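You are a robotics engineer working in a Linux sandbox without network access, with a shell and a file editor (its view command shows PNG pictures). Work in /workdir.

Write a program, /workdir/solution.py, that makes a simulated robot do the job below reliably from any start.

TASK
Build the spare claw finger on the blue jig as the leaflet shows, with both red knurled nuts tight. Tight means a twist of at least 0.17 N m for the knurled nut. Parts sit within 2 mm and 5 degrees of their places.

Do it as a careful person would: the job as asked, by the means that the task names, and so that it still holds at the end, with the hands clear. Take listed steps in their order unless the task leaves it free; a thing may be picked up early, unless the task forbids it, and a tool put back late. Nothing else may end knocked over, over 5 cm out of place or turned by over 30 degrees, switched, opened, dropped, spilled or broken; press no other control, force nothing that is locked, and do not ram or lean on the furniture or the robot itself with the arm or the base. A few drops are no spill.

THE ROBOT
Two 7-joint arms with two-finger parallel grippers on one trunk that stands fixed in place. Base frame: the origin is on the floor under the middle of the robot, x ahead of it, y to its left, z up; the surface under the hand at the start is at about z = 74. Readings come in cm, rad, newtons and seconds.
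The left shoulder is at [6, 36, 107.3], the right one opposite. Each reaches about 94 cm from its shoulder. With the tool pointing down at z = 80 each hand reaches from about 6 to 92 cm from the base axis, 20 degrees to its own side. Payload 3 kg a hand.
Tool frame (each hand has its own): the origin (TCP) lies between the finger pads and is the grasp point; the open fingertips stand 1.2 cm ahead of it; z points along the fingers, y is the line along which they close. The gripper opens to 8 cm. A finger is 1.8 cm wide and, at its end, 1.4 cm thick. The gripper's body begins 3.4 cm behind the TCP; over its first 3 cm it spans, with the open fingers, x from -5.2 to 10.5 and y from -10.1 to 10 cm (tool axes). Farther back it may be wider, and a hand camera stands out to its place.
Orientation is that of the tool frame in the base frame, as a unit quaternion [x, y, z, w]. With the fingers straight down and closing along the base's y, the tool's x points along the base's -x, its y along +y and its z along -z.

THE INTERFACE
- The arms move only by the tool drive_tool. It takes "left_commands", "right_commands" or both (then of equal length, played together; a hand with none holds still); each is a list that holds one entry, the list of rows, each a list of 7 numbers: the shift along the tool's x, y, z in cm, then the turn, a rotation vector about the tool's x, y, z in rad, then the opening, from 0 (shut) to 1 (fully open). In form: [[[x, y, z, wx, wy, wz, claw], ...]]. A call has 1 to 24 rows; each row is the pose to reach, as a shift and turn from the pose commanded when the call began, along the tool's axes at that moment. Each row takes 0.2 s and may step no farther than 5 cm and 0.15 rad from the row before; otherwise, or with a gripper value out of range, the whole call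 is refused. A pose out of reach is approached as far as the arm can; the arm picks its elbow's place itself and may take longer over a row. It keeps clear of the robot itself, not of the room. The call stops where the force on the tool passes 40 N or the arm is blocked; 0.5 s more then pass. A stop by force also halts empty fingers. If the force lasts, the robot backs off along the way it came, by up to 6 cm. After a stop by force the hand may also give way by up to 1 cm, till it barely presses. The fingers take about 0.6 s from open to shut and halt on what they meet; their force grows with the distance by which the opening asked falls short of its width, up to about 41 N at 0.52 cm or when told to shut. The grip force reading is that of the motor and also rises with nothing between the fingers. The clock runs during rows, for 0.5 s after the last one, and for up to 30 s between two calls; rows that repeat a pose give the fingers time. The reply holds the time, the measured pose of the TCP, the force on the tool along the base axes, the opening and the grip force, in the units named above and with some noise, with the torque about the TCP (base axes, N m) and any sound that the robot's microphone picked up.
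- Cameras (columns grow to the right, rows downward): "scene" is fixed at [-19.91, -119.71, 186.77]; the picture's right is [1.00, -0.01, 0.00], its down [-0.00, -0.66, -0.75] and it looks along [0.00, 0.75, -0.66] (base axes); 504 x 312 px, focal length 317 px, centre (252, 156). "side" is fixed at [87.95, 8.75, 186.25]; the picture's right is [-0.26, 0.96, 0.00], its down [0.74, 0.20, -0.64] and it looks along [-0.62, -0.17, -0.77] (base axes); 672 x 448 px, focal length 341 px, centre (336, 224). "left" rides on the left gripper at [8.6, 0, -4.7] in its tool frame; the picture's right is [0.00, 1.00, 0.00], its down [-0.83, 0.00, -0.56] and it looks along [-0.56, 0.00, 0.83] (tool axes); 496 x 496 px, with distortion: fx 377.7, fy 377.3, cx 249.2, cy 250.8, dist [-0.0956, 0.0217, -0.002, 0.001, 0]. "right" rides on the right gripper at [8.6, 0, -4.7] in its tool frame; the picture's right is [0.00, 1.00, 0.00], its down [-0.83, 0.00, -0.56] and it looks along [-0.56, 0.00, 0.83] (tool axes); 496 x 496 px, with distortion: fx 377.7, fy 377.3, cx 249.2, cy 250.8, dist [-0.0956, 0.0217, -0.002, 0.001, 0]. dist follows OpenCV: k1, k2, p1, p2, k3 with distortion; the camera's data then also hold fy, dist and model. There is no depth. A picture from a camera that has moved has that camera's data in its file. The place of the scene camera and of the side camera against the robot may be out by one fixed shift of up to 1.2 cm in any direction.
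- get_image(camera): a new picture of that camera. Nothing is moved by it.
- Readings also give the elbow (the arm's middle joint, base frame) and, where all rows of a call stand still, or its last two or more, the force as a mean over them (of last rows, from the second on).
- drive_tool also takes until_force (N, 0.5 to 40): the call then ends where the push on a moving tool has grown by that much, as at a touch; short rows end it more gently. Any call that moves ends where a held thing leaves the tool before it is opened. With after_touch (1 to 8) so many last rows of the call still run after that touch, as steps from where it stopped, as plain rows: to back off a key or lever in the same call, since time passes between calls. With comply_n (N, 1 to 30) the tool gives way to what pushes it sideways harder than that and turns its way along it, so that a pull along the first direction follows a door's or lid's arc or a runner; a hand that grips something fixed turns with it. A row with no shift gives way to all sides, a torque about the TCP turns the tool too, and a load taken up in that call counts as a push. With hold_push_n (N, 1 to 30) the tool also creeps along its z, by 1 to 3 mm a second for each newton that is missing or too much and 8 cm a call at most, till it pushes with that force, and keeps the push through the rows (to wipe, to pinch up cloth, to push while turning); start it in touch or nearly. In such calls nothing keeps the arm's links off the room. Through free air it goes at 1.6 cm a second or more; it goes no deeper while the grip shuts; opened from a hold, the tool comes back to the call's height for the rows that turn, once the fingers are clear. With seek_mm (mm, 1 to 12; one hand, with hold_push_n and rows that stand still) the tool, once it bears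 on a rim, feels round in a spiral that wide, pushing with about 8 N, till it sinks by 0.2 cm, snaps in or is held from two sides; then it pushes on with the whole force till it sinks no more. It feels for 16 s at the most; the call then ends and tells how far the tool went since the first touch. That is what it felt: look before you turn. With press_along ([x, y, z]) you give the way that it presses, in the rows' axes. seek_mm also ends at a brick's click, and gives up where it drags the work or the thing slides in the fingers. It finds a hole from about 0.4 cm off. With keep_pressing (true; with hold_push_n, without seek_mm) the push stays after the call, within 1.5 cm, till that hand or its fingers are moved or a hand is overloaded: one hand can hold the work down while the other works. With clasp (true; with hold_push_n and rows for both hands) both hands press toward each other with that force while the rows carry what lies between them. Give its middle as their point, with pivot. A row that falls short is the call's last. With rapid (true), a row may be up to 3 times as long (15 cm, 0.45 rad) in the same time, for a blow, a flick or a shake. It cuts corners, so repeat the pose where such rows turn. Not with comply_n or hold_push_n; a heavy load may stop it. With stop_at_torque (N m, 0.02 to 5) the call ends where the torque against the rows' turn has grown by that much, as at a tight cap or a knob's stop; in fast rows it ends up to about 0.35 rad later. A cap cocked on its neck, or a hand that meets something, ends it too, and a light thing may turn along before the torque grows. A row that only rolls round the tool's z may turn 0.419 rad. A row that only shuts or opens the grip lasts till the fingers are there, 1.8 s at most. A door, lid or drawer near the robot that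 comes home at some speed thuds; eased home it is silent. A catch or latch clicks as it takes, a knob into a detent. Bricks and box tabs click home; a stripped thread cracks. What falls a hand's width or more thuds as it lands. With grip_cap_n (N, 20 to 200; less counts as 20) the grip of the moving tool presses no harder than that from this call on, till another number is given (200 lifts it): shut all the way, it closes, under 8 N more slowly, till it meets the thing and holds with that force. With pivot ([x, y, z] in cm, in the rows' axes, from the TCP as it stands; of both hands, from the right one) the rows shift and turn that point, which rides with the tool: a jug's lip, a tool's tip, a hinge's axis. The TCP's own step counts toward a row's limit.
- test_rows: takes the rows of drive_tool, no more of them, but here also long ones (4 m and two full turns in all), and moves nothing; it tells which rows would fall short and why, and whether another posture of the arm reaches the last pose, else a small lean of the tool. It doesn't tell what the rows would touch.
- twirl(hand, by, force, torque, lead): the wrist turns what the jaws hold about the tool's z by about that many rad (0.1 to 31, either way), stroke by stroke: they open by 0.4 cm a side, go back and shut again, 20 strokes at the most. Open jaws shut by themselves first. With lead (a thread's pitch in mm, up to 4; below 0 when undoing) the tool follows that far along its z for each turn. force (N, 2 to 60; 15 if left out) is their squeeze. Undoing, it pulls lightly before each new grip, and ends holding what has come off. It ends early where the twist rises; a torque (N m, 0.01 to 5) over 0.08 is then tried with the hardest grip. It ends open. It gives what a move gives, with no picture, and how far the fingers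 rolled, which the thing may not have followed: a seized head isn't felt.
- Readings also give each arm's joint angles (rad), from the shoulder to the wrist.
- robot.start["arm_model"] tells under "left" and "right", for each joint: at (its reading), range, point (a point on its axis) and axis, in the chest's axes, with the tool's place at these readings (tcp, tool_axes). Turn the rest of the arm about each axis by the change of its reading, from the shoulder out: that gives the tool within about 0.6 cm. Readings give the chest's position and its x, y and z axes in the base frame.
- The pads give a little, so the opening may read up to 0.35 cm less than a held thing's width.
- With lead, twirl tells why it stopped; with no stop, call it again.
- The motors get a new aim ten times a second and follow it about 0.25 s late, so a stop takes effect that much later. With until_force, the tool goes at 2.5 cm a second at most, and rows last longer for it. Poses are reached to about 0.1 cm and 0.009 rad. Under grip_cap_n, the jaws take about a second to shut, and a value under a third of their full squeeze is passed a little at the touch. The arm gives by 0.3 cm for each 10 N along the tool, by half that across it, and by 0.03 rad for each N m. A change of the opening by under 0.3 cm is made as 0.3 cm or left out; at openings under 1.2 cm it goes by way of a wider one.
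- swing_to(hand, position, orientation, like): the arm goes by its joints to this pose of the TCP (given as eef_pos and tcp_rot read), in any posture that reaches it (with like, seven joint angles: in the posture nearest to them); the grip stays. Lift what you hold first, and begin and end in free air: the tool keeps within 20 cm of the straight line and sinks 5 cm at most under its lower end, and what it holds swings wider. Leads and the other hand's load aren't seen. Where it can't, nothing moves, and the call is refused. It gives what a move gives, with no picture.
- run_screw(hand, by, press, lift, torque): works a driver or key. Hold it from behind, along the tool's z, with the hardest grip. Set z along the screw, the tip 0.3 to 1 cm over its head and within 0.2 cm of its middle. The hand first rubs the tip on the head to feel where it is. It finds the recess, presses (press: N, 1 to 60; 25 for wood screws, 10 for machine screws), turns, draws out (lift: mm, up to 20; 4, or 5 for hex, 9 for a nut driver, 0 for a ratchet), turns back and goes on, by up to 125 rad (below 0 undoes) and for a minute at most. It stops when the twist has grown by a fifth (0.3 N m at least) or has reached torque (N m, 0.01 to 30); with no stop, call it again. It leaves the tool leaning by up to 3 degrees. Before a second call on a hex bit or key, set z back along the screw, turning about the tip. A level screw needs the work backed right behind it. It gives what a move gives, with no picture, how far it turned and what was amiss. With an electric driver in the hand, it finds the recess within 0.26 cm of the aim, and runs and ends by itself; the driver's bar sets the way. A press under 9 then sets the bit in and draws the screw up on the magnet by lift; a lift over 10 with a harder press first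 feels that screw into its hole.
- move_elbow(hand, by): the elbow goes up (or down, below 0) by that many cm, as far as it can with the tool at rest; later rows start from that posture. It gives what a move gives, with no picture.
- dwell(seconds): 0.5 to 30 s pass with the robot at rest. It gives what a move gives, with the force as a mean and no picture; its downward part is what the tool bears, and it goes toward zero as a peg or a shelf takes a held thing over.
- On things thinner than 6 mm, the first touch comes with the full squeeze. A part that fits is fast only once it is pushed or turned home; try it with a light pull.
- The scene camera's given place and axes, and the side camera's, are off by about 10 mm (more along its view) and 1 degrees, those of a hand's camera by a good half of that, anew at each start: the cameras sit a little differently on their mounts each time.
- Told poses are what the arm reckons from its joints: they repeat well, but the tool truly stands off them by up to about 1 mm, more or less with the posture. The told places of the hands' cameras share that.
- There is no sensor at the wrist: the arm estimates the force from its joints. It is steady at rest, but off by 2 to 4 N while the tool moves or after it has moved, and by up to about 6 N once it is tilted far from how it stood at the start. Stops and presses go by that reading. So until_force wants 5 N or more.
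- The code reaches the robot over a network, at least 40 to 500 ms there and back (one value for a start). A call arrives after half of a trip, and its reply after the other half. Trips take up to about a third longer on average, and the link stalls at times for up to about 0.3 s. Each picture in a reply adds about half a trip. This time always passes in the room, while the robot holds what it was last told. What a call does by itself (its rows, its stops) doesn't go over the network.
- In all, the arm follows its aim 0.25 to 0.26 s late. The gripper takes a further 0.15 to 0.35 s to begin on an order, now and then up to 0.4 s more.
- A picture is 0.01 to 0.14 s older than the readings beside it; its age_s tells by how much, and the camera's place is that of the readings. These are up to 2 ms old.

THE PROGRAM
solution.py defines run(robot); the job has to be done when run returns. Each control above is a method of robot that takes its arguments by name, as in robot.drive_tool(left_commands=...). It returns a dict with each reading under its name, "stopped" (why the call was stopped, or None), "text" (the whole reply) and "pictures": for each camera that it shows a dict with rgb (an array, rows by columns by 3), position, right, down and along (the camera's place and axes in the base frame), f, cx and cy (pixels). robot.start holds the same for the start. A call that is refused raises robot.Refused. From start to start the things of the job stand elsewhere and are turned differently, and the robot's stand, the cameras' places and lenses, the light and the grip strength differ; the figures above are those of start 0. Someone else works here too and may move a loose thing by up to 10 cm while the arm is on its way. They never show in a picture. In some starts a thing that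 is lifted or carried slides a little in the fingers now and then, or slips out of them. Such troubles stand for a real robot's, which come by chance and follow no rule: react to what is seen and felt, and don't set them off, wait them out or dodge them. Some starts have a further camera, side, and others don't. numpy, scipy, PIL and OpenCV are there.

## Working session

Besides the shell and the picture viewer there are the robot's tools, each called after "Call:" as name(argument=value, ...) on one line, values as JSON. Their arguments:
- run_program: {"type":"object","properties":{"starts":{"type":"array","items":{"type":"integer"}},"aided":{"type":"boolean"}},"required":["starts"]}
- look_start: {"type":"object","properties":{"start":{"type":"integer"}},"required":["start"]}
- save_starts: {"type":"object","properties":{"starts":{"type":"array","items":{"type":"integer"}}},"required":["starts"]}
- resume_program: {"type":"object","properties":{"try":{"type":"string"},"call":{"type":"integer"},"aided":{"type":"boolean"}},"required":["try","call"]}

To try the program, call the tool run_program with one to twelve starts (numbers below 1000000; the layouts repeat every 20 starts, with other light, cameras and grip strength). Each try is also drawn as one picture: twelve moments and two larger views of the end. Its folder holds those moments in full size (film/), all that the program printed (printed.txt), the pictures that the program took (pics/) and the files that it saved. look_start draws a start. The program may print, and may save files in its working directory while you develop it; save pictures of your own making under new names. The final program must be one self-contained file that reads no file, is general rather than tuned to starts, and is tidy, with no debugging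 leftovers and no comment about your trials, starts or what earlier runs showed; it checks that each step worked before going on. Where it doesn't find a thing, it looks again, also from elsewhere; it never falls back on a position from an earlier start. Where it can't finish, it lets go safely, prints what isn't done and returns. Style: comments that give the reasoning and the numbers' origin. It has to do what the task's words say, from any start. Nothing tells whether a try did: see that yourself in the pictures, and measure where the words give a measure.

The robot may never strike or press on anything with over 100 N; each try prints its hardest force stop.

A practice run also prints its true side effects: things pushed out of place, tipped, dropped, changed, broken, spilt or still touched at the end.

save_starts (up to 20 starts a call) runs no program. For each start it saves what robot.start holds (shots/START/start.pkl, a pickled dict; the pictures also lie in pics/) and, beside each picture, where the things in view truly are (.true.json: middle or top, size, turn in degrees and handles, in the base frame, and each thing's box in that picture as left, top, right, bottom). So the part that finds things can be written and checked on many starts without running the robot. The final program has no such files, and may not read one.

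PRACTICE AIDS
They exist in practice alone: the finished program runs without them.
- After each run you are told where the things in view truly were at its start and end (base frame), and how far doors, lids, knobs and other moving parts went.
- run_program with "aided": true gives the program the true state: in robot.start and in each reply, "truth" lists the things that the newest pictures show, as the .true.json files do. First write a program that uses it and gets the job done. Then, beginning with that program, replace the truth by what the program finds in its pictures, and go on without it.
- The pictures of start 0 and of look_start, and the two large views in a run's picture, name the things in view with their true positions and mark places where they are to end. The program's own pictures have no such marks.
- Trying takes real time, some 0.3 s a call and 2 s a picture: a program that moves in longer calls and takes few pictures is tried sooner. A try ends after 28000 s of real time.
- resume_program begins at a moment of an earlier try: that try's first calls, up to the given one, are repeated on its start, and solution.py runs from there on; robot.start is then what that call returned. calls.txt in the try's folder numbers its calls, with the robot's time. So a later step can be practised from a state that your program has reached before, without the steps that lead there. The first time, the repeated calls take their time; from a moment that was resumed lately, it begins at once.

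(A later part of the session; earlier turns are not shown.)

Call:
run_program(starts=[36,26,33], aided=true)

```text
start 36: the program ran to its end; ended at 568 s after 405 calls; force stops 0; side effects: cf bush is still touched; picture: runs/018_start36/film.png
truly, at the start (base frame, cm): hex bolt middle [59.4, -14.6, 77.1], turned -117.0 degrees; finger plate middle [43.0, 31.2, 76.3], turned -88.0 degrees; black spacer middle [61.3, -28.0, 75.0], turned -94.0 degrees; hex bolt middle [57.1, -22.1, 77.1], turned 171.0 degrees; finger plate middle [51.4, 31.4, 76.3], turned -88.0 degrees; pivot bushing middle [58.2, -5.7, 74.8], turned -180.0 degrees; grip roller middle [47.5, -12.1, 76.4], turned 159.0 degrees; bolt board middle [50.5, -17.5, 75.1], turned -90.0 degrees; finger jig middle [53.5, 7.0, 75.2], turned -90.0 degrees; plate board middle [47.3, 30.9, 75.0], turned -88.0 degrees; claw finger leaflet middle [78.1, 7.1, 87.3], turned -93.0 degrees; towel middle [81.2, -26.3, 76.4], its own corners [[86.3, -27.1, 74.1], [89.2, -19.0, 76.4], [85.7, -19.7, 76.6], [70.8, -32.6, 74.1]], 22% lying open
truly, at the end (base frame, cm): hex bolt middle [54.5, 12.7, 78.0], turned -150.0 degrees; finger plate middle [43.0, 31.2, 76.3], turned -88.0 degrees; black spacer middle [54.5, 12.7, 77.8], turned -84.0 degrees; hex bolt middle [54.3, -0.6, 78.0], turned 150.0 degrees; finger plate middle [53.0, 7.4, 76.6], turned -90.0 degrees; pivot bushing middle [45.0, 4.1, 87.6], turned 172.0 degrees; grip roller middle [51.9, 0.1, 77.8], turned 157.0 degrees; finger jig middle [53.5, 7.0, 75.2], turned -90.0 degrees; bolt board middle [50.5, -17.5, 75.1], turned -90.0 degrees; folded team t-shirt middle [48.9, 62.7, 77.1], turned -89.0 degrees; plate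 board middle [47.3, 30.9, 75.0], turned -88.0 degrees; folded team t-shirt middle [49.8, 63.2, 75.0], turned -91.0 degrees; claw finger leaflet middle [78.1, 7.1, 87.3], turned -93.0 degrees; team t-shirt middle [78.5, 45.8, 76.6], its own corners (two of the hem, then the upper outer ends) [[84.0, 48.1, 74.6], [81.4, 43.5, 74.2], [77.6, 49.2, 74.1], [78.6, 31.2, 74.7]], the middle of its top edge [74.5, 42.0, 74.2], 20% lying open
m)
 384.0 inspect: bushing 0.90 [-1.09 -0.02  0.88] [-0.03  0.02 -0.02] [-0.04 -2.09 -0.88]
         TRUE [-1.02  0.03  0.96] yaw -91.0 tilt 89
 388.8 put down: [ 90. 180.] [0.02 0.04 0.07]
 400.1 locate: bushing 0.87 [41.6   5.44 74.8 ] z[1. 0. 0.] x51
         TRUE [-0.    0.06 -0.  ] yaw -90.0 tilt 90
 400.1 grip: pass it over 2.90 [42.7   5.45 75.41] z[ 0.  0. -1.] x0
 408.3 last look: 0.87 [-0.02 -0.    0.02]
 412.5 at grip: 0.03 [0.01 0.01 0.02]
 416.5 inspect: bushing 0.90 [-1.12  0.    0.59] [-0.03 -0.   -0.05] [-0.07 -0.95  0.49]
         TRUE [-1.1   0.01  0.58] yaw -90.0 tilt 90
 430.4 hand over: 0.03 3.55
Setback: the left hand does not hold the bushing (opening 0.00 cm)
 442.2 inspect: bushing 0.89 [-1.15 -0.    0.54] [-0.03 -0.    0.02] [-0.06 -0.19  0.09]
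         TRUE [-1.17 -0.06  0.64] yaw -91.0 tilt 90
 447.0 put down: [ 90. 180.] [-0.03  0.05  0.04]
 458.3 locate: bushing 0.87 [41.54  4.95 74.82] z[ 1. -0.  0.] x-88
         TRUE [-0.04  0.05 -0.02] yaw -90.0 tilt 90
 458.3 grip: pass it over 2.90 [42.64  4.94 75.42] z[ 0. -0. -1.] x-0
 466.3 last look: 0.88 [-0.01  0.    0.02]
 471.3 at grip: 0.04 [-0.02 -0.   -0.04]
 475.2 inspect: bushing 0.89 [-1.05 -0.    0.54] [-0.04 -0.02 -0.08] [-0.01 -0.69  1.56]
         TRUE [-1.11 -0.02  0.52] yaw -91.0 tilt 90
 489.3 hand over: 0.05 3.49
Setback: the left hand does not hold the bushing (opening 0.00 cm)
 500.9 inspect: bushing 0.89 [-1.09 -0.02  0.46] [-0.04 -0.    0.02] [ 0.01 -0.09 -0.06]
         TRUE [-1.13 -0.08  0.59] yaw -91.0 tilt 90
 505.2 put down: [ 90. 180.] [-0.06  0.02  0.09]
 516.0 locate: bushing 0.86 [41.45  4.95 74.83] z[ 1.   -0.01  0.  ] x-90
         TRUE [-0.05  0.05 -0.03] yaw -91.0 tilt 90
 516.0 grip: pass it over 2.90 [42.55  4.94 75.28] z[ 0. -0. -1.] x-0
 525.7 last look: 0.89 [-0.    0.    0.01]
 531.4 at grip: 0.07 [-0.01 -0.07  0.01]
 535.3 inspect: bushing 0.90 [-1.08 -0.    0.45] [-0.01 -0.01 -0.06] [-0.01 -1.14  1.6 ]
         TRUE [-1.15 -0.01  0.44] yaw -92.0 tilt 90
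 547.0 hand over: 0.06 3.49
Setback: the left hand does not hold the bushing (opening 0.00 cm)
Setback: the bushing cannot be set down
Setback: the bushing cannot be set down
Setback: the bushing cannot be set down
Setback: the bushing cannot be set down
Setback: the bushing cannot be set down
Setback: the bushing cannot be set down
Not done: bushing, plate, nut, nut
Setback: the bushing cannot be set down
Setback: the bushing cannot be set down
Setback: the bushing cannot be set down
cpu 31

start 26: the program ran to its end; ended at 345 s after 231 calls; force stops 0; side effects: none; picture: runs/018_start26/film.png
truly, at the start (base frame, cm): hex bolt middle [59.3, -17.4, 77.1], turned 40.0 degrees; finger plate middle [47.4, 30.9, 76.3], turned -112.0 degrees; black spacer middle [62.5, -31.1, 75.0], turned 132.0 degrees; hex bolt middle [56.5, -13.6, 77.1], turned 143.0 degrees; finger plate middle [55.2, 27.8, 76.3], turned -112.0 degrees; pivot bushing middle [54.1, -26.9, 76.5], turned -19.0 degrees; grip roller middle [53.0, -17.8, 76.5], turned -131.0 degrees; knurled nut middle [44.7, -16.9, 75.8], turned -90.0 degrees; knurled nut middle [44.7, -22.5, 75.8], turned -90.0 degrees; bolt board middle [50.5, -22.5, 75.1], turned -90.0 degrees; towel middle [81.2, -31.3, 76.4], its own corners [[86.4, -32.1, 74.1], [89.2, -24.0, 76.4], [85.7, -24.7, 76.6], [70.8, -37.6, 74.1]], 22% lying open; plate board middle [51.2, 28.9, 75.0], turned -112.0 degrees; finger jig middle [53.5, 2.0, 75.2], turned -90.0 degrees; claw finger leaflet middle [83.1, 0.8, 87.3], turned -100.0 degrees; team t-shirt middle [78.5, 40.8, 76.6], its own corners (two of the hem, then the upper outer ends) [[84.0, 43.1, 74.6], [81.4, 38.5, 74.2], [77.6, 44.2, 74.1], [78.6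, 26.2, 74.7]], the middle of its top edge [74.5, 37.0, 74.2], 20% lying open
truly, at the end (base frame, cm): hex bolt middle [54.3, -5.6, 78.0], turned 30.0 degrees; finger plate middle [47.4, 30.9, 76.3], turned -112.0 degrees; black spacer middle [54.3, -5.6, 77.8], turned -13.0 degrees; hex bolt middle [54.5, 7.7, 78.0], turned 150.0 degrees; finger plate middle [53.0, 2.3, 76.6], turned -90.0 degrees; black spacer middle [32.9, -36.1, 75.0], turned -94.0 degrees; pivot bushing middle [54.1, -26.9, 76.5], turned -19.0 degrees; grip roller middle [53.0, -17.8, 76.5], turned -131.0 degrees; knurled nut middle [44.7, -16.9, 75.8], turned -90.0 degrees; knurled nut middle [44.7, -22.5, 75.8], turned -90.0 degrees; folded team t-shirt middle [48.9, 57.7, 77.1], turned -89.0 degrees; plate board middle [51.2, 28.9, 75.0], turned -112.0 degrees; folded team t-shirt middle [49.8, 58.2, 75.0], turned -91.0 degrees; bolt board middle [50.5, -22.5, 75.1], turned -90.0 degrees; team t-shirt middle [78.5, 40.8, 76.6], its own corners (two of the hem, then the upper outer ends) [[84.0, 43.1, 74.6], [81.4, 38.5, 74.2], [77.6, 44.2, 74.1], [78.6, 26.2, 74.7]], the middle of its top edge [74.5, 37.0, 74.2], 20% lying open
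t the shoulder); short by 1.5 cm and 0.052 rad)', "right joints allow a turn about the tool's z of: [3.316, -2.269]"]
Setback: the right hand did not get where it was sent
   !! None ['right hand out of reach, approached as far as the arm can: row 1 (row 1: joint 4 at its end (1 is at the shoulder); short by 3.1 cm and 0.105 rad)', "right joints allow a turn about the tool's z of: [3.316, -2.269]"]
Setback: the right hand did not get where it was sent
   !! None ['right hand out of reach, approached as far as the arm can: row 1 (row 1: joint 4 at its end (1 is at the shoulder); short by 3.0 cm and 0.105 rad)', "right joints allow a turn about the tool's z of: [3.316, -2.269]"]
Setback: the right hand did not get where it was sent
   !! None ['right hand out of reach, approached as far as the arm can: row 3 (row 3: joint 4 at its end (1 is at the shoulder); short by 2.9 cm and 0.087 rad)', "right joints allow a turn about the tool's z of: [3.316, -2.269]"]
Setback: the right hand did not get where it was sent
   !! None ['right hand out of reach, approached as far as the arm can: row 1 (row 1: joint 4 at its end (1 is at the shoulder); short by 2.8 cm and 0.087 rad)', "right joints allow a turn about the tool's z of: [3.316, -2.269]"]
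Setback: the right hand did not get where it was sent
   !! None ['right hand out of reach, approached as far as the arm can: row 3 (row 3: joint 4 at its end (1 is at the shoulder); short by 2.8 cm and 0.087 rad)', "right joints allow a turn about the tool's z of: [3.316, -2.269]"]
Setback: the right hand did not get where it was sent
   !! None ['right hand out of reach, approached as far as the arm can: row 3 (row 3: joint 4 at its end (1 is at the shoulder); short by 2.7 cm and 0.087 rad)', "right joints allow a turn about the tool's z of: [3.316, -2.269]"]
Setback: the right hand did not get where it was sent
   !! None ['right hand out of reach, approached as far as the arm can: row 3 (row 3: joint 4 at its end (1 is at the shoulder); short by 2.6 cm and 0.07 rad)', "right joints allow a turn about the tool's z of: [3.316, -2.269]"]
Setback: the right hand did not get where it was sent
   !! None ['right hand out of reach, approached as far as the arm can: row 1 (row 1: joint 4 at its end (1 is at the shoulder); short by 2.5 cm and 0.07 rad)', "right joints allow a turn about the tool's z of: [3.316, -2.269]"]
Setback: the right hand did not get where it was sent
Not done: spacer, roller, bushing, plate, nut, nut
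cpu 22

start 33: the program ran to its end; ended at 1778 s after 876 calls; force stops 0; side effects: none; picture: runs/018_start33/film.png
truly, at the start (base frame, cm): hex bolt middle [60.2, -20.3, 76.0], turned -12.0 degrees; finger plate middle [50.6, 36.2, 76.3], turned -87.0 degrees; black spacer middle [49.0, -29.2, 75.0], turned 25.0 degrees; hex bolt middle [50.3, -20.9, 77.1], turned -131.0 degrees; finger plate middle [59.0, 36.7, 76.3], turned -87.0 degrees; black spacer middle [45.0, -28.0, 75.0], turned 6.0 degrees; pivot bushing middle [53.9, -9.9, 76.5], turned -52.0 degrees; grip roller middle [53.3, -16.0, 76.4], turned 156.0 degrees; knurled nut middle [47.2, -7.6, 75.0], turned -112.0 degrees; knurled nut middle [41.6, -17.2, 75.8], turned 28.0 degrees; finger jig middle [53.5, 7.0, 75.2], turned -90.0 degrees; bolt board middle [50.5, -17.5, 75.1], turned -90.0 degrees; claw finger leaflet middle [84.2, 8.1, 87.3], turned -100.0 degrees; plate board middle [55.0, 36.0, 75.0], turned -87.0 degrees; towel middle [81.2, -26.3, 76.4], its own corners [[86.3, -27.2, 74.1], [89.1, -19.0, 76.4], [85.7, -19.7, 76.6], [70.8, -32.6, 74.1]], 22% lying open; team t-shirt middle [78.5, 45.8, 76.6], its own corners (two of the hem, then the upper outer ends) [[84.0, 48.1, 74.6], [81.4, 43.4, 74.2], [77.6, 49.2, 74.1], [78.7, 31.2, 74.7]], the middle of its top edge [74.5, 42.0, 74.2], 20% lying open
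truly, at the end (base frame, cm): hex bolt middle [57.3, 13.8, 75.3], turned -103.0 degrees; finger plate middle [52.9, 6.4, 76.6], turned -90.0 degrees; black spacer middle [53.2, 11.6, 77.8], turned 100.0 degrees; hex bolt middle [51.2, -1.7, 75.6], turned -89.0 degrees; finger plate middle [48.4, 7.7, 75.2], turned -92.0 degrees; black spacer middle [52.5, -0.5, 77.8], turned 89.0 degrees; pivot bushing middle [41.6, 5.1, 75.4], turned -55.0 degrees; grip roller middle [49.7, 0.8, 76.5], turned 77.0 degrees; knurled nut middle [47.2, -7.6, 75.0], turned -111.0 degrees; knurled nut middle [41.6, -17.2, 75.8], turned 28.0 degrees; folded team t-shirt middle [49.0, 62.7, 77.1], turned -89.0 degrees; plate board middle [55.0, 36.0, 75.0], turned -87.0 degrees; folded team t-shirt middle [49.8, 63.2, 75.0], turned -91.0 degrees; bolt board middle [50.5, -17.5, 75.1], turned -90.0 degrees; team t-shirt middle [78.5, 45.8, 76.6], its own corners (two of the hem, then the upper outer ends) [[84.0, 48.1, 74.6], [81.4, 43.4, 74.2], [77.6, 49.2, 74.1], [78.7, 31.2, 74.7]], the middle of its top edge [74.5, 42.0, 74.2], 20% lying open
 at grip: 0.08 [0.05 0.02 0.06]
1627.0 inspect: bushing 0.90 [-0.04  0.    0.65] [-0.01 -0.   -0.05] [-0.06 -0.49  0.33]
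         TRUE [0.   0.01 0.61] yaw -57.0 tilt 0
         jig shift [-0.24 -0.24  0.  ] 58
1629.3 over seat: [-0.01 -0.01  0.87] 0.36
1631.4 touch: 0.39
1648.6 seek: [0.41 0.04 0.34] None ['t: 1648.6', "right joints allow a turn about the tool's z of: [4.712, -1.92]", 'the right tool went since the first touch: [0.31, -0.03, -0.02]']
1650.0 inspect: bushing 0.91 [-0.06 -0.    0.6 ] [-0.01  0.   -0.02] [ 0.03 -0.63  0.24]
         TRUE [-0.03 -0.01  0.58] yaw -56.0 tilt 0
         jig shift [-0.22 -0.24  0.  ] 58
1654.9 over seat: [-0.06 -0.01  0.85] 0.23
1657.0 touch: 0.36
1674.2 seek: [-0.03 -0.24  0.35] None ['t: 1674.2', "right joints allow a turn about the tool's z of: [4.712, -1.92]", 'the right tool went since the first touch: [0.0, -0.32, -0.02]']
Setback: the bushing does not go in
1678.7 inspect: bushing 0.91 [-0.07 -0.    0.58] [-0.06 -0.    0.1 ] [ 0.09 -0.52 -2.95]
         TRUE [-0.07 -0.02  0.66] yaw -58.0 tilt 1
1683.7 put down: [  0. 180.] [-0.   -0.05  0.03]
1695.4 locate: bushing 0.85 [41.6   4.96 75.35] z[-0.  0.  1.] x3
         TRUE [-0.    0.04  0.05] yaw -58.0 tilt 0
1695.4 grip: build it in 2.90 [41.6   4.96 75.95] z[ 0. -0. -1.] x-5
1703.7 last look: 0.88 [-0.01 -0.01  0.01]
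1708.8 at grip: 0.05 [ 0.02 -0.05  0.  ]
1714.6 inspect: bushing 0.89 [-0.06 -0.    0.59] [-0.01 -0.   -0.02] [-0.05 -0.56  0.48]
         TRUE [-0.    0.06  0.6 ] yaw -53.0 tilt 0
         jig shift [-0.27 -0.26  0.  ] 57
1718.0 over seat: [0.05 0.04 0.84] 0.09
1719.8 touch: 0.40
1737.1 seek: [ 0.19 -0.26  0.38] None ['t: 1737.1', "right joints allow a turn about the tool's z of: [4.712, -1.92]", 'the right tool went since the first touch: [0.08, -0.32, -0.03]']
1738.5 inspect: bushing 0.89 [-0.07 -0.    0.57] [-0.01 -0.   -0.04] [-0.01 -0.89  0.26]
         TRUE [-0.12  0.    0.62] yaw -54.0 tilt 1
         jig shift [-0.24 -0.23  0.  ] 57
1743.3 over seat: [ 0.02 -0.04  0.85] 0.44
1745.2 touch: 0.41
1762.4 seek: [ 0.33 -0.04  0.39] None ['t: 1762.4', "right joints allow a turn about the tool's z of: [4.712, -1.92]", 'the right tool went since the first touch: [0.3, -0.04, -0.02]']
Setback: the bushing does not go in
Not done: bushing, plate, nut, nut
1767.1 inspect: bushing 0.92 [-0.08 -0.    0.53] [-0.03  0.   -0.03] [-0.01 -1.31  1.38]
         TRUE [-0.06  0.01  0.58] yaw -55.0 tilt 0
1771.7 put down: [  0. 180.] [0.03 0.06 0.06]
cpu 52
```

```bash
cd /workdir; cut -c1-220 runs/018_start36/printed.txt | head -150
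```

```text
  68.8 locate: bolt 0.56 [ 57.12 -22.08  77.27] z[ 0. -0.  1.] x21
         TRUE [-0.02 -0.02 -0.17] yaw 171.0 tilt 0
  68.8 grip: build it in 1.90 [ 57.12 -22.08  78.77] z[-0.  0. -1.] x-2
  72.2 last look: 0.63 [-0.  0.  0.]
  81.2 at grip: 0.08 [ 0.03  0.05 -0.01]
  86.2 inspect: bolt 0.44 [-0.02  0.    1.5 ] [-0. -0. -0.] [ 0.   -0.42  0.47]
         TRUE [0.04 0.   1.62] yaw 147.0 tilt 0
         jig shift [-0.    0.01  0.  ] 213
  89.3 over seat: [0.06 0.01 0.86] 0.33
  91.2 touch: 0.42
 100.9 seek: [-0.11  0.25 -0.07] stopped in row 2 (right hand): it sank and bears again, or is held from two sides; the commanded pose is now the measured one ['t: 100.9', "right joints allow a turn about the tool's z of
 108.9 sits: bolt 0.64 [0.03 0.03 0.08] [ 0.35 -0.41]
         TRUE [ 0.02  0.   -0.01] yaw 150.0 tilt 0
Built in: bolt.
 121.4 locate: bolt 0.52 [ 59.42 -14.58  77.24] z[ 0. -0.  1.] x24
         TRUE [-0.02 -0.02 -0.14] yaw -117.0 tilt 0
 121.4 grip: build it in 1.90 [ 59.42 -14.58  78.74] z[-0.  0. -1.] x-1
 125.3 last look: 0.56 [0.   0.   0.01]
 129.4 at grip: 0.06 [-0.06  0.01  0.01]
 134.8 inspect: bolt 0.39 [0.07 0.   1.49] [-0.   -0.    0.03] [ 0.06 -0.15  0.01]
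         TRUE [-0.   -0.07  1.59] yaw -146.0 tilt 0
         jig shift [-0.05  0.    0.  ] 191
 138.4 over seat: [-0.02  0.03  0.8 ] 0.23
 140.4 touch: 0.07
 149.2 sits: bolt 0.63 [-0.04  0.03  0.06] [ 0.5  -0.16]
         TRUE [-0.01  0.   -0.01] yaw -146.0 tilt 0
Built in: bolt.
 163.7 plate: 0.84 [51.92 31.12 77.06] z[-0.04 -0.04  1.  ] x2
 165.3 plate: 0.86 [51.94 31.03 76.71] z[-0.03 -0.01  1.  ] x2
 174.7 inspect: plate 0.43 [ 1.02 -1.3   0.28] [0.03 0.09 0.1 ] [ 2.23 -1.86 -0.03]
         TRUE [ 1.56 -1.77  0.71] yaw -90.0 tilt 2
 179.0 over seat: [-0.04  0.03  3.98] 0.20
 185.9 touch: 0.08
 194.2 sits: plate 0.69 [-0.05 -0.02  0.01] [ 0.05 -1.78 -0.06]
         TRUE [-0.64  0.44 -0.22] yaw -90.0 tilt 0
Built in: plate.
 208.7 locate: spacer 0.75 [ 45.34 -28.6   75.07] z[-0. -0.  1.] x2
         TRUE [-0.04 -0.   -0.07] yaw -1.0 tilt 0
 208.7 grip: build it in 2.60 [ 45.34 -28.6   75.67] z[ 0.  0. -1.] x-83
 214.3 last look: 0.64 [0.   0.   0.01]
 221.6 at grip: 0.07 [ 0.04  0.02 -0.  ]
 228.1 inspect: spacer 0.84 [0.03 0.   0.58] [-0.01  0.   -0.01] [ 0.   -0.37 -0.69]
         TRUE [-0.01  0.01  0.66] yaw 81.0 tilt 0
         jig shift [0.   0.02 0.  ] 75
 230.5 over seat: [ 0.01 -0.06  3.61] 0.35
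 237.0 touch: 0.09
 245.3 sits: spacer 0.62 [ 0.03 -0.02 -0.  ] [-0.78  0.82]
         TRUE [ 0.02  0.   -0.01] yaw 81.0 tilt 0
Built in: spacer.
 257.1 locate: spacer 0.88 [ 61.34 -28.    75.03] z[0. 0. 1.] x3
         TRUE [-0.04  0.   -0.03] yaw -94.0 tilt 0
 257.1 grip: build it in 2.60 [ 61.34 -28.    75.63] z[ 0.  0. -1.] x-10
 259.8 last look: 0.86 [-0.    0.    0.01]
 264.0 at grip: 0.04 [0.02 0.02 0.03]
 270.0 inspect: spacer 0.84 [0.02 0.   0.5 ] [-0.01 -0.   -0.04] [ 0.   -0.34  0.01]
         TRUE [-0.04  0.02  0.56] yaw -83.0 tilt 0
         jig shift [-0.08  0.05  0.  ] 76
 271.7 over seat: [0.02 0.   3.56] 0.38
 278.4 touch: 0.08
 286.4 sits: spacer 0.57 [ 0.02 -0.   -0.02] [-0.41  0.18]
         TRUE [-0.01  0.   -0.01] yaw -84.0 tilt 0
Built in: spacer.
 298.8 locate: roller 0.89 [ 47.49 -12.09  76.54] z[ 0. -0.  1.] x4
         TRUE [ 0.01 -0.01 -0.14] yaw 159.0 tilt 0
 298.8 grip: build it in 3.50 [ 47.49 -12.09  77.14] z[-0.  0. -1.] x2
 306.7 last look: 0.87 [-0. -0. -0.]
 316.1 at grip: 0.09 [-0.08 -0.01  0.  ]
 320.7 inspect: roller 0.91 [ 0.09 -0.    0.61] [-0.03  0.   -0.02] [ 0.04  2.14 -0.22]
         TRUE [ 0.08 -0.    0.62] yaw 158.0 tilt 0
         jig shift [-0.02 -0.02 -0.  ] 81
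 325.1 over seat: [-0.06 -0.04  0.89] 0.35
 327.4 touch: 0.12
 335.3 sits: roller 0.69 [-0.07 -0.01 -0.  ] [0.04 0.05]
         TRUE [ 0.02 -0.   -0.01] yaw 157.0 tilt 0
Built in: roller.
 346.4 locate: bushing 0.88 [58.26 -5.69 74.84] z[-0.01  1.   -0.01] x0
         TRUE [-0.06 -0.01 -0.04] yaw -180.0 tilt 90
 346.4 grip: pass it over 2.90 [58.27 -6.78 75.74] z[ 0.   -0.01 -1.  ] x-90
 352.3 last look: 0.89 [ 0.    0.   -0.01]
 358.7 at grip: 0.05 [-0.03  0.04 -0.  ]
 362.7 inspect: bushing 0.87 [-1.04 -0.    0.9 ] [-0.05 -0.02 -0.02] [-0.05  0.49  1.03]
         TRUE [-1.06  0.03  0.94] yaw -179.0 tilt 90
 372.6 hand over: 0.03 3.49
Setback: the left hand does not hold the bushing (opening 0.00 cm)
 384.0 inspect: bushing 0.90 [-1.09 -0.02  0.88] [-0.03  0.02 -0.02] [-0.04 -2.09 -0.88]
         TRUE [-1.02  0.03  0.96] yaw -91.0 tilt 89
 388.8 put down: [ 90. 180.] [0.02 0.04 0.07]
 400.1 locate: bushing 0.87 [41.6   5.44 74.8 ] z[1. 0. 0.] x51
         TRUE [-0.    0.06 -0.  ] yaw -90.0 tilt 90
 400.1 grip: pass it over 2.90 [42.7   5.45 75.41] z[ 0.  0. -1.] x0
 408.3 last look: 0.87 [-0.02 -0.    0.02]
 412.5 at grip: 0.03 [0.01 0.01 0.02]
 416.5 inspect: bushing 0.90 [-1.12  0.    0.59] [-0.03 -0.   -0.05] [-0.07 -0.95  0.49]
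         TRUE [-1.1   0.01  0.58] yaw -90.0 tilt 90
 430.4 hand over: 0.03 3.55
Setback: the left hand does not hold the bushing (opening 0.00 cm)
 442.2 inspect: bushing 0.89 [-1.15 -0.    0.54] [-0.03 -0.    0.02] [-0.06 -0.19  0.09]
         TRUE [-1.17 -0.06  0.64] yaw -91.0 tilt 90
 447.0 put down: [ 90. 180.] [-0.03  0.05  0.04]
 458.3 locate: bushing 0.87 [41.54  4.95 74.82] z[ 1. -0.  0.] x-88
         TRUE [-0.04  0.05 -0.02] yaw -90.0 tilt 90
 458.3 grip: pass it over 2.90 [42.64  4.94 75.42] z[ 0. -0. -1.] x-0
 466.3 last look: 0.88 [-0.01  0.    0.02]
 471.3 at grip: 0.04 [-0.02 -0.   -0.04]
 475.2 inspect: bushing 0.89 [-1.05 -0.    0.54] [-0.04 -0.02 -0.08] [-0.01 -0.69  1.56]
         TRUE [-1.11 -0.02  0.52] yaw -91.0 tilt 90
 489.3 hand over: 0.05 3.49
Setback: the left hand does not hold the bushing (opening 0.00 cm)
 500.9 inspect: bushing 0.89 [-1.09 -0.02  0.46] [-0.04 -0.    0.02] [ 0.01 -0.09 -0.06]
         TRUE [-1.13 -0.08  0.59] yaw -91.0 tilt 90
 505.2 put down: [ 90. 180.] [-0.06  0.02  0.09]
 516.0 locate: bushing 0.86 [41.45  4.95 74.83] z[ 1.   -0.01  0.  ] x-90
         TRUE [-0.05  0.05 -0.03] yaw -91.0 tilt 90
 516.0 grip: pass it over 2.90 [42.55  4.94 75.28] z[ 0. -0. -1.] x-0
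 525.7 last look: 0.89 [-0.    0.    0.01]
 531.4 at grip: 0.07 [-0.01 -0.07  0.01]
 535.3 inspect: bushing 0.90 [-1.08 -0.    0.45] [-0.01 -0.01 -0.06] [-0.01 -1.14  1.6 ]
         TRUE [-1.15 -0.01  0.44] yaw -92.0 tilt 90
 547.0 hand over: 0.06 3.49
Setback: the left hand does not hold the bushing (opening 0.00 cm)
Setback: the bushing cannot be set down
Setback: the bushing cannot be set down
Setback: the bushing cannot be set down
Setback: the bushing cannot be set down
Setback: the bushing cannot be set down
Setback: the bushing cannot be set down
Not done: bushing, plate, nut, nut
Setback: the bushing cannot be set down
Setback: the bushing cannot be set down
Setback: the bushing cannot be set down
cpu 31
```

```bash
cd /workdir; cut -c1-220 runs/018_start33/printed.txt | head -120
```

```text
  70.8 locate: bolt 0.57 [ 50.31 -20.87  77.27] z[0. 0. 1.] x10
         TRUE [-0.01 -0.03 -0.17] yaw -131.0 tilt 0
  70.8 grip: build it in 1.90 [ 50.31 -20.87  78.77] z[-0. -0. -1.] x4
  73.5 last look: 0.67 [-0.    0.02 -0.01]
  81.5 at grip: 0.11 [ 0.04  0.04 -0.02]
  87.2 inspect: bolt 0.33 [-0.06  0.    1.5 ] [-0.   -0.   -0.03] [ 0.02 -0.78 -1.46]
         TRUE [-0.03  0.03  1.67] yaw -144.0 tilt 0
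         jig shift [-0.01  0.05  0.  ] 206
  91.4 over seat: [ 0.03 -0.01  0.83] 0.36
  93.2 touch: 0.43
 100.5 seek: [-0.14 -0.07  0.14] stopped in row 2 (right hand): it sank and bears again, or is held from two sides; the commanded pose is now the measured one ['t: 100.5', "right joints allow a turn about the tool's z of
 109.3 sits: bolt 0.59 [-0.02  0.03  0.1 ] [ 0.9  -0.18]
         TRUE [0.02 0.01 0.01] yaw -147.0 tilt 0
Built in: bolt.
 121.5 locate: bolt 0.57 [ 60.22 -20.27  76.14] z[ 0. -0.  1.] x23
         TRUE [-0.02 -0.03 -0.14] yaw -12.0 tilt 0
 121.5 grip: build it in 1.90 [ 60.22 -20.27  77.64] z[-0.  0. -1.] x-6
 129.5 last look: 0.58 [0.   0.01 0.02]
 133.8 at grip: 0.02 [-0.02 -0.01 -0.01]
 140.0 inspect: bolt 0.43 [ 0.02 -0.    1.46] [-0.01 -0.   -0.14] [-0.03  0.31  0.56]
         TRUE [-0.02  0.04  1.6 ] yaw -35.0 tilt 0
         jig shift [-0.04  0.01  0.  ] 178
 145.0 over seat: [-0.   -0.01  0.83] 0.40
 147.1 touch: 0.26
 153.3 seek: [-0.06 -0.12  0.24] stopped in row 2 (right hand): it sank and bears again, or is held from two sides; the commanded pose is now the measured one ['t: 153.3', "right joints allow a turn about the tool's z of
 154.9 inspect: bolt 0.39 [ 0.01 -0.    1.33] [-0.   -0.   -0.04] [-0.02 -0.02  0.09]
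         TRUE [0.08 0.03 1.55] yaw -34.0 tilt 1
         jig shift [-0.08 -0.    0.  ] 178
 158.2 over seat: [ 0.03 -0.01  0.89] 0.31
 159.9 touch: 0.59
 167.5 seek: [-0.15 -0.16  0.22] stopped in row 2 (right hand): it sank and bears again, or is held from two sides; the commanded pose is now the measured one ['t: 167.5', "right joints allow a turn about the tool's z of
 168.9 touch: 0.26
 186.2 seek: [-0.06 -0.33  0.08] None ['t: 186.2', "right joints allow a turn about the tool's z of: [4.363, -2.269]", 'the right tool went since the first touch: [0.07, -0.24, -0.14]']
 195.9 sits: bolt 0.57 [-0.16 -0.22  0.1 ] [ 1.11 -0.36]
         TRUE [-0.19 -0.29  0.  ] yaw -32.0 tilt 0
Built in: bolt.
 210.9 plate: 0.81 [59.43 36.55 77.29] z[-0.03 -0.05  1.  ] x4
 212.5 plate: 0.67 [59.5  36.39 76.76] z[-0.03 -0.02  1.  ] x4
 224.5 inspect: plate 0.37 [ 0.99 -1.23  0.28] [ 0.3  -0.16  0.11] [ 1.58  1.12 -0.76]
         TRUE [ 1.59 -1.78  1.15] yaw -90.0 tilt 4
   !! stopped in row 1 (left hand): the held thing left the tool; the commanded pose is now the measured one ["left joints allow a turn about the tool's z of: [3.316, -3.665]", 'stopped in row 1 (left hand): the held thi
Setback: the left hand did not get where it was sent
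 231.8 plate: 0.79 [51.02 36.11 77.55] z[-0.02 -0.06  1.  ] x4
 233.5 plate: 0.53 [51.12 35.91 76.81] z[-0.04 -0.02  1.  ] x3
 245.7 inspect: plate 0.49 [ 0.97 -1.23  0.24] [-0.04 -0.03  0.23] [ 2.66 -1.5   0.33]
         TRUE [ 1.3  -1.74  0.82] yaw -90.0 tilt 3
 249.2 over seat: [-0.03 -0.    3.98] 0.11
 251.0 touch: 3.64
 260.8 seek: [-0.35 -0.18  1.12] stopped in row 2 (left hand): it sank and bears again, or is held from two sides; the commanded pose is now the measured one ['t: 260.8', "left joints allow a turn about the tool's z of: 
 262.1 touch: 1.12
 279.3 seek: [-0.55  0.01  0.92] None ['t: 279.3', "left joints allow a turn about the tool's z of: [3.316, -3.665]", 'the left tool went since the first touch: [-0.24, 0.21, -0.17]']
 280.7 touch: 0.88
 298.0 seek: [-0.28  0.17  0.73] None ['t: 298.0', "left joints allow a turn about the tool's z of: [3.316, -3.665]", 'the left tool went since the first touch: [0.16, 0.18, -0.1]']
 299.8 inspect: plate 0.56 [ 0.94 -1.26  0.47] [-0.01  0.03  0.01] [ 2.66  1.26 -0.07]
         TRUE [ 1.25 -1.71  0.65] yaw -90.0 tilt 3
 304.2 over seat: [ 0.02 -0.01  3.98] 0.36
 309.6 touch: 0.92
 314.8 seek: [0.08 0.32 0.42] stopped in row 2 (left hand): it sank and bears again, or is held from two sides; the commanded pose is now the measured one ['t: 314.8', "left joints allow a turn about the tool's z of: [3.
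 316.2 touch: 0.37
 333.4 seek: [-0.02 -0.15 -0.15] None ['t: 333.4', "left joints allow a turn about the tool's z of: [3.316, -3.84]", 'the left tool went since the first touch: [-0.18, -0.45, -0.49]']
 342.2 sits: plate 0.66 [-0.03 -0.14 -0.04] [-0.33 -2.17 -1.33]
         TRUE [-0.5   0.25 -0.21] yaw -91.0 tilt 0
Built in: plate.
 357.2 locate: spacer 0.74 [ 45.02 -27.93  75.04] z[-0.  0.  1.] x-7
         TRUE [-0.02 -0.07 -0.04] yaw 6.0 tilt 0
 357.2 grip: build it in 2.60 [ 45.02 -27.85  75.64] z[ 0.   -0.17 -0.98] x-89
 364.4 last look: 0.70 [-0.    0.    0.02]
 369.7 at grip: 0.06 [ 0.01 -0.06 -0.01]
 376.9 inspect: spacer 0.82 [-0.08 -0.    0.58] [0.01 0.   0.03] [-0.02  0.6  -0.28]
         TRUE [ 0.   -0.01  0.64] yaw 95.0 tilt 0
         jig shift [-0.32 -0.28  0.  ] 72
 380.4 over seat: [ 0.02 -0.01  3.55] 0.36
 387.3 touch: 0.02
 395.7 sits: spacer 0.66 [0.07 0.01 0.01] [-1.47  0.01]
         TRUE [ 0.12 -0.09  0.01] yaw 96.0 tilt 0
Built in: spacer.
 408.2 locate: spacer 0.81 [ 49.01 -29.17  75.03] z[ 0. -0.  1.] x-0
         TRUE [-0.01 -0.03 -0.03] yaw 25.0 tilt 0
 408.2 grip: build it in 2.60 [ 49.01 -29.17  75.63] z[-0.  0. -1.] x-77
 415.2 last look: 0.68 [-0.    0.01  0.02]
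 420.3 at grip: 0.07 [-0.01 -0.05 -0.05]
 426.9 inspect: spacer 0.91 [-0.04 -0.    0.54] [ 0.01 -0.    0.27] [0.02 0.13 0.09]
         TRUE [0.01 0.01 0.91] yaw 104.0 tilt 1
         jig shift [-0.42 -0.23  0.  ] 65
 429.7 over seat: [ 0.05 -0.02  3.57] 0.24
 436.5 touch: 0.05
 445.4 sits: spacer 0.64 [0.13 0.05 0.02] [-4.08  3.32]
         TRUE [0.11 0.01 0.  ] yaw 104.0 tilt 0
Built in: spacer.
 457.6 locate: roller 0.89 [ 53.28 -15.98  76.47] z[0.47 0.11 0.87] x-8
         TRUE [ 0.02 -0.02 -0.07] yaw 156.0 tilt 25
 457.6 grip: build it in 3.50 [ 53.73 -15.87  77.3 ] z[-0.47 -0.11 -0.87] x13
 463.0 last look: 0.78 [ 0.01  0.   -0.01]
 467.6 at grip: 0.05 [-0.02 -0.02  0.04]
 472.9 inspect: roller 0.92 [ 0.05 -0.    1.  ] [-0.03 -0.   -0.02] [0.05 1.91 1.02]
         TRUE [0.1  0.01 1.  ] yaw 145.0 tilt 4
         jig shift [-0.26 -0.24  0.  ] 72
 475.5 over seat: [ 0.04 -0.02  0.86] 0.18
 477.6 touch: 0.40
 494.7 seek: [ 0.17 -0.28  0.38] None ['t: 494.7', "right joints allow a turn about the tool's z of: [5.236, -1.745]", 'the right tool went since the first touch: [0.1, -0.33, -0.01]']
 496.1 inspect: roller 0.93 [ 0.02 -0.    0.98] [-0.03 -0.    0.02] [ 0.06  1.78 -1.43]
         TRUE [0.11 0.04 0.99] yaw 145.0 tilt 1
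         jig shift [-0.27 -0.29  0.  ] 72
 500.9 over seat: [-0.06  0.1   0.8 ] 0.33
 502.8 touch: 0.39
 519.8 seek: [ 0.02 -0.2   0.34] None ['t: 519.8', "right joints allow a turn about the tool's z of: [5.236, -1.745]", 'the right tool went since the first touch: [0.1, -0.24, 0.0]']
Setback: the roller does not go in
 524.1 inspect: roller 0.94 [-0.01 -0.    1.  ] [-0.04  0.01  0.03] [ 0.02  5.68 -0.77]
         TRUE [0.15 0.04 1.06] yaw 145.0 tilt 1
 529.2 put down: [  0. 180.] [ 0.03 -0.04  0.03]
 540.5 locate: roller 0.90 [41.53  5.   75.35] z[ 0. -0.  1.] x2
         TRUE [-0.03  0.   -0.05] yaw 145.0 tilt 0
 540.5 grip: build it in 3.50 [41.53  5.   75.95] z[-0.  0. -1.] x1
 548.6 last look: 0.89 [-0.01 -0.    0.01]
 557.3 at grip: 0.09 [0.04 0.02 0.03]
 562.3 inspect: roller 0.93 [-0.04  0.    0.61] [-0.03 -0.   -0.09] [-0.02  1.41 -0.58]
         TRUE [-0.03 -0.01  0.58] yaw 144.0 tilt 0
         jig shift [-0.27 -0.27  0.  ] 74
 567.2 over seat: [ 0.05 -0.05  0.85] 0.44
 568.8 touch: 0.39
```

View /workdir/runs/018_start33/film.png

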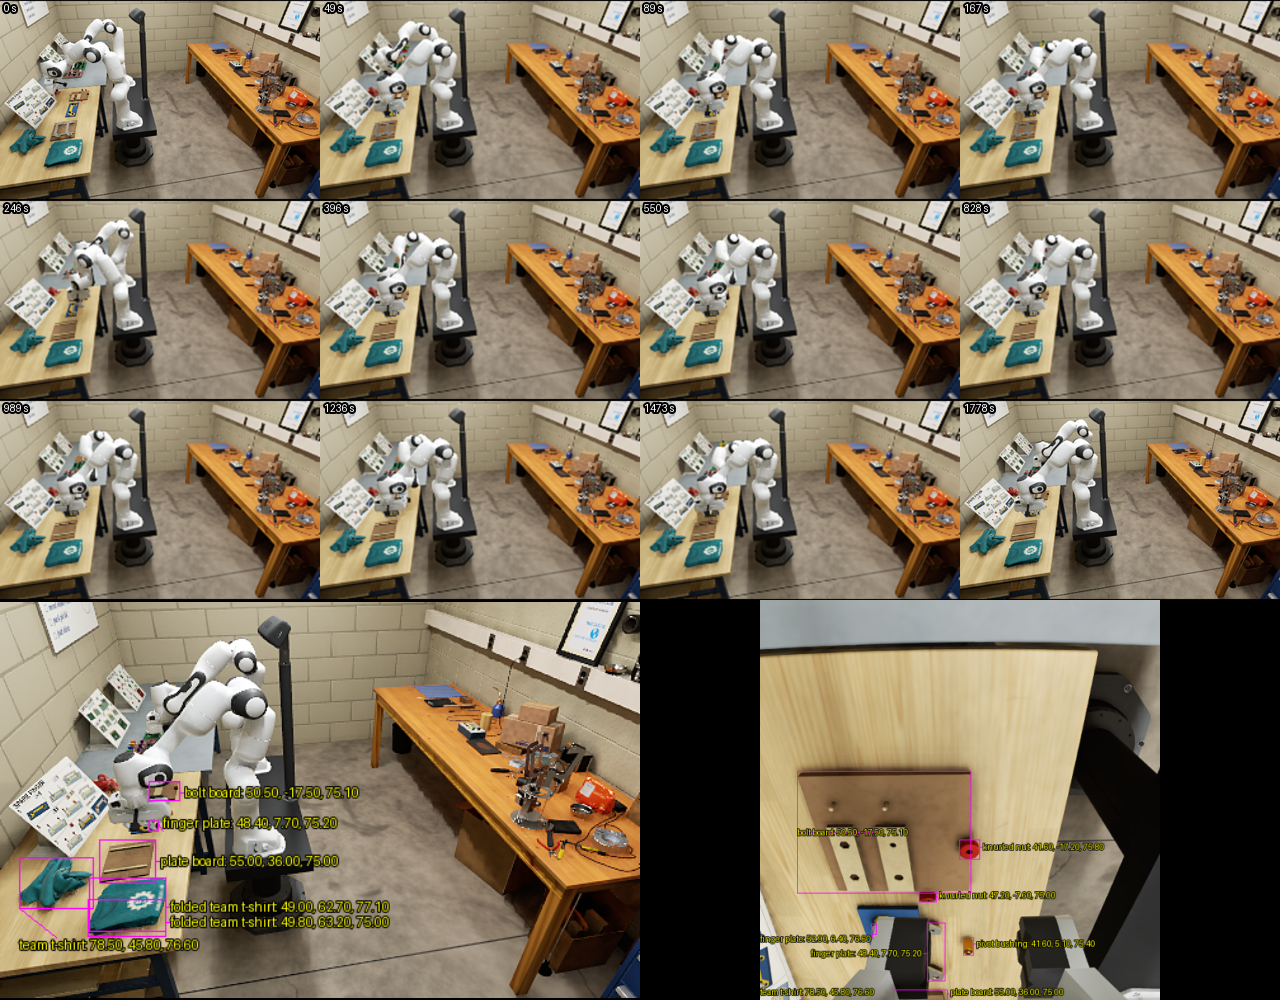

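```bash
cd /workdir; cut -c1-200 runs/018_start26/printed.txt | head -60; ls runs/018_start33/pics | wc -l; head -5 runs/018_start33/calls.txt | cut -c1-200; awk '$0 ~ /t ?= ?2[12][0-9]\./' runs/018_start33/calls.txt | cut -c1-150 | head
```

```text
  74.0 locate: bolt 0.53 [ 59.25 -17.39  77.22] z[ 0. -0.  1.] x12
         TRUE [ 0.05 -0.01 -0.12] yaw 40.0 tilt 0
  74.0 grip: build it in 1.90 [ 59.25 -17.39  78.72] z[-0.  0. -1.] x1
  77.9 last look: 0.56 [-0.    0.    0.02]
  83.2 at grip: 0.11 [ 0.05  0.04 -0.09]
  89.2 inspect: bolt 0.37 [-0.04  0.    1.4 ] [-0.  0. -0.] [-0.04 -0.54  0.54]
         TRUE [-0.02  0.03  1.57] yaw 28.0 tilt 0
         jig shift [ 0.05  0.02 -0.  ] 208
  91.9 over seat: [ 0.01 -0.02  0.86] 0.13
  94.0 touch: 0.13
 102.5 sits: bolt 0.61 [-0.    0.03  0.08] [ 0.22 -0.48]
         TRUE [0.07 0.02 0.01] yaw 29.0 tilt 0
Built in: bolt.
 115.9 locate: bolt 0.53 [ 56.48 -13.64  77.19] z[-0. -0.  1.] x12
         TRUE [ 0.02  0.04 -0.09] yaw 143.0 tilt 0
 115.9 grip: build it in 1.90 [ 56.48 -13.64  78.69] z[ 0.  0. -1.] x6
 118.8 last look: 0.59 [-0.01 -0.    0.03]
 126.1 at grip: 0.05 [-0.05 -0.   -0.01]
 132.2 inspect: bolt 0.44 [ 0.03 -0.    1.47] [-0.   -0.    0.03] [-0.02 -0.32 -0.8 ]
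         TRUE [ 0.13 -0.05  1.66] yaw 131.0 tilt 0
         jig shift [-0.01  0.03  0.  ] 206
 134.8 over seat: [0.03 0.   0.84] 0.13
 136.5 touch: 0.41
 143.3 seek: [ 0.06 -0.12  0.38] stopped in row 2 (right hand): it sank and bears again, or is held from two sides; the commanded pose is now the measured one ['t: 143.3', "right joints allow a turn a
 144.7 inspect: bolt 0.49 [ 0.03 -0.    1.49] [-0.01 -0.   -0.03] [ 0.03 -0.62 -0.52]
         TRUE [0.13 0.02 1.54] yaw 138.0 tilt 1
         jig shift [0.03 0.02 0.  ] 207
 147.4 over seat: [0.03 0.03 0.88] 0.19
 149.4 touch: 0.32
 160.1 seek: [ 0.23 -0.12 -0.04] stopped in row 2 (right hand): it sank and bears again, or is held from two sides; the commanded pose is now the measured one ['t: 160.1', "right joints allow a turn a
 168.3 sits: bolt 0.68 [-0.03  0.01  0.07] [ 0.27 -0.49]
         TRUE [0.06 0.02 0.  ] yaw 151.0 tilt 0
Built in: bolt.
 185.0 plate: 0.82 [55.49 27.38 77.26] z[-0.04 -0.03  1.  ] x-21
 186.8 plate: 0.75 [55.46 27.22 76.72] z[-0.03  0.    1.  ] x-22
 196.7 inspect: plate 0.47 [ 0.96 -1.25  0.21] [0.   0.03 0.17] [ 2.63 -1.25  0.07]
         TRUE [ 1.42 -1.67  0.66] yaw -91.0 tilt 2
 201.1 over seat: [ 0.03 -0.04  3.98] 0.25
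 208.3 touch: 0.07
 216.1 sits: plate 0.82 [-0.05 -0.07  0.06] [ 0.29 -1.96  0.17]
         TRUE [-0.44  0.31 -0.2 ] yaw -90.0 tilt 0
Built in: plate.
 232.2 locate: spacer 0.05 [ 42.16 -32.97  74.91] z[0.71 0.68 0.16] x-23
         TRUE [-9.26 -3.13  0.09] yaw -94.0 tilt 0
Setback: the spacer is no longer where it was
 262.3 locate: spacer 0.82 [ 62.5  -31.08  75.02] z[-0.  0.  1.] x-9
         TRUE [-0.   -0.02 -0.02] yaw 132.0 tilt 0
 262.3 grip: build it in 2.60 [ 62.5  -31.08  75.62] z[ 0. -0. -1.] x146
 271.9 last look: 0.87 [-0.   -0.01 -0.  ]
 278.0 at grip: 0.09 [-0.04 -0.02  0.04]
 290.4 inspect: spacer 0.88 [-0.01  0.    0.65] [-0.01  0.   -0.02] [-0.   -0.26 -0.3 ]
         TRUE [ 0.02 -0.07  0.61] yaw -13.0 tilt 0
         jig shift [ 0.03 -0.02 -0.  ] 74
 292.5 over seat: [ 0.05 -0.03  3.61] 0.17
 299.4 touch: 0.03
 308.4 sits: spacer 0.68 [ 0.02 -0.02 -0.02] [-1.26  0.68]
         TRUE [0.07 0.02 0.01] yaw -13.0 tilt 0
Built in: spacer.
   !! None ['right hand out of reach, approached as far as the arm can: row 12 (row 12: joint 4 at its end (1 is at the shoulder); short by 0.5 cm and 0.017 rad)', "right joints allow a turn about the
Setback: the right hand did not get where it was sent
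326
1 1.3 s drive_tool
2 2.2 s drive_tool
3 5.6 s drive_tool
4 5.7 s test_rows
5 7.8 s drive_tool
```

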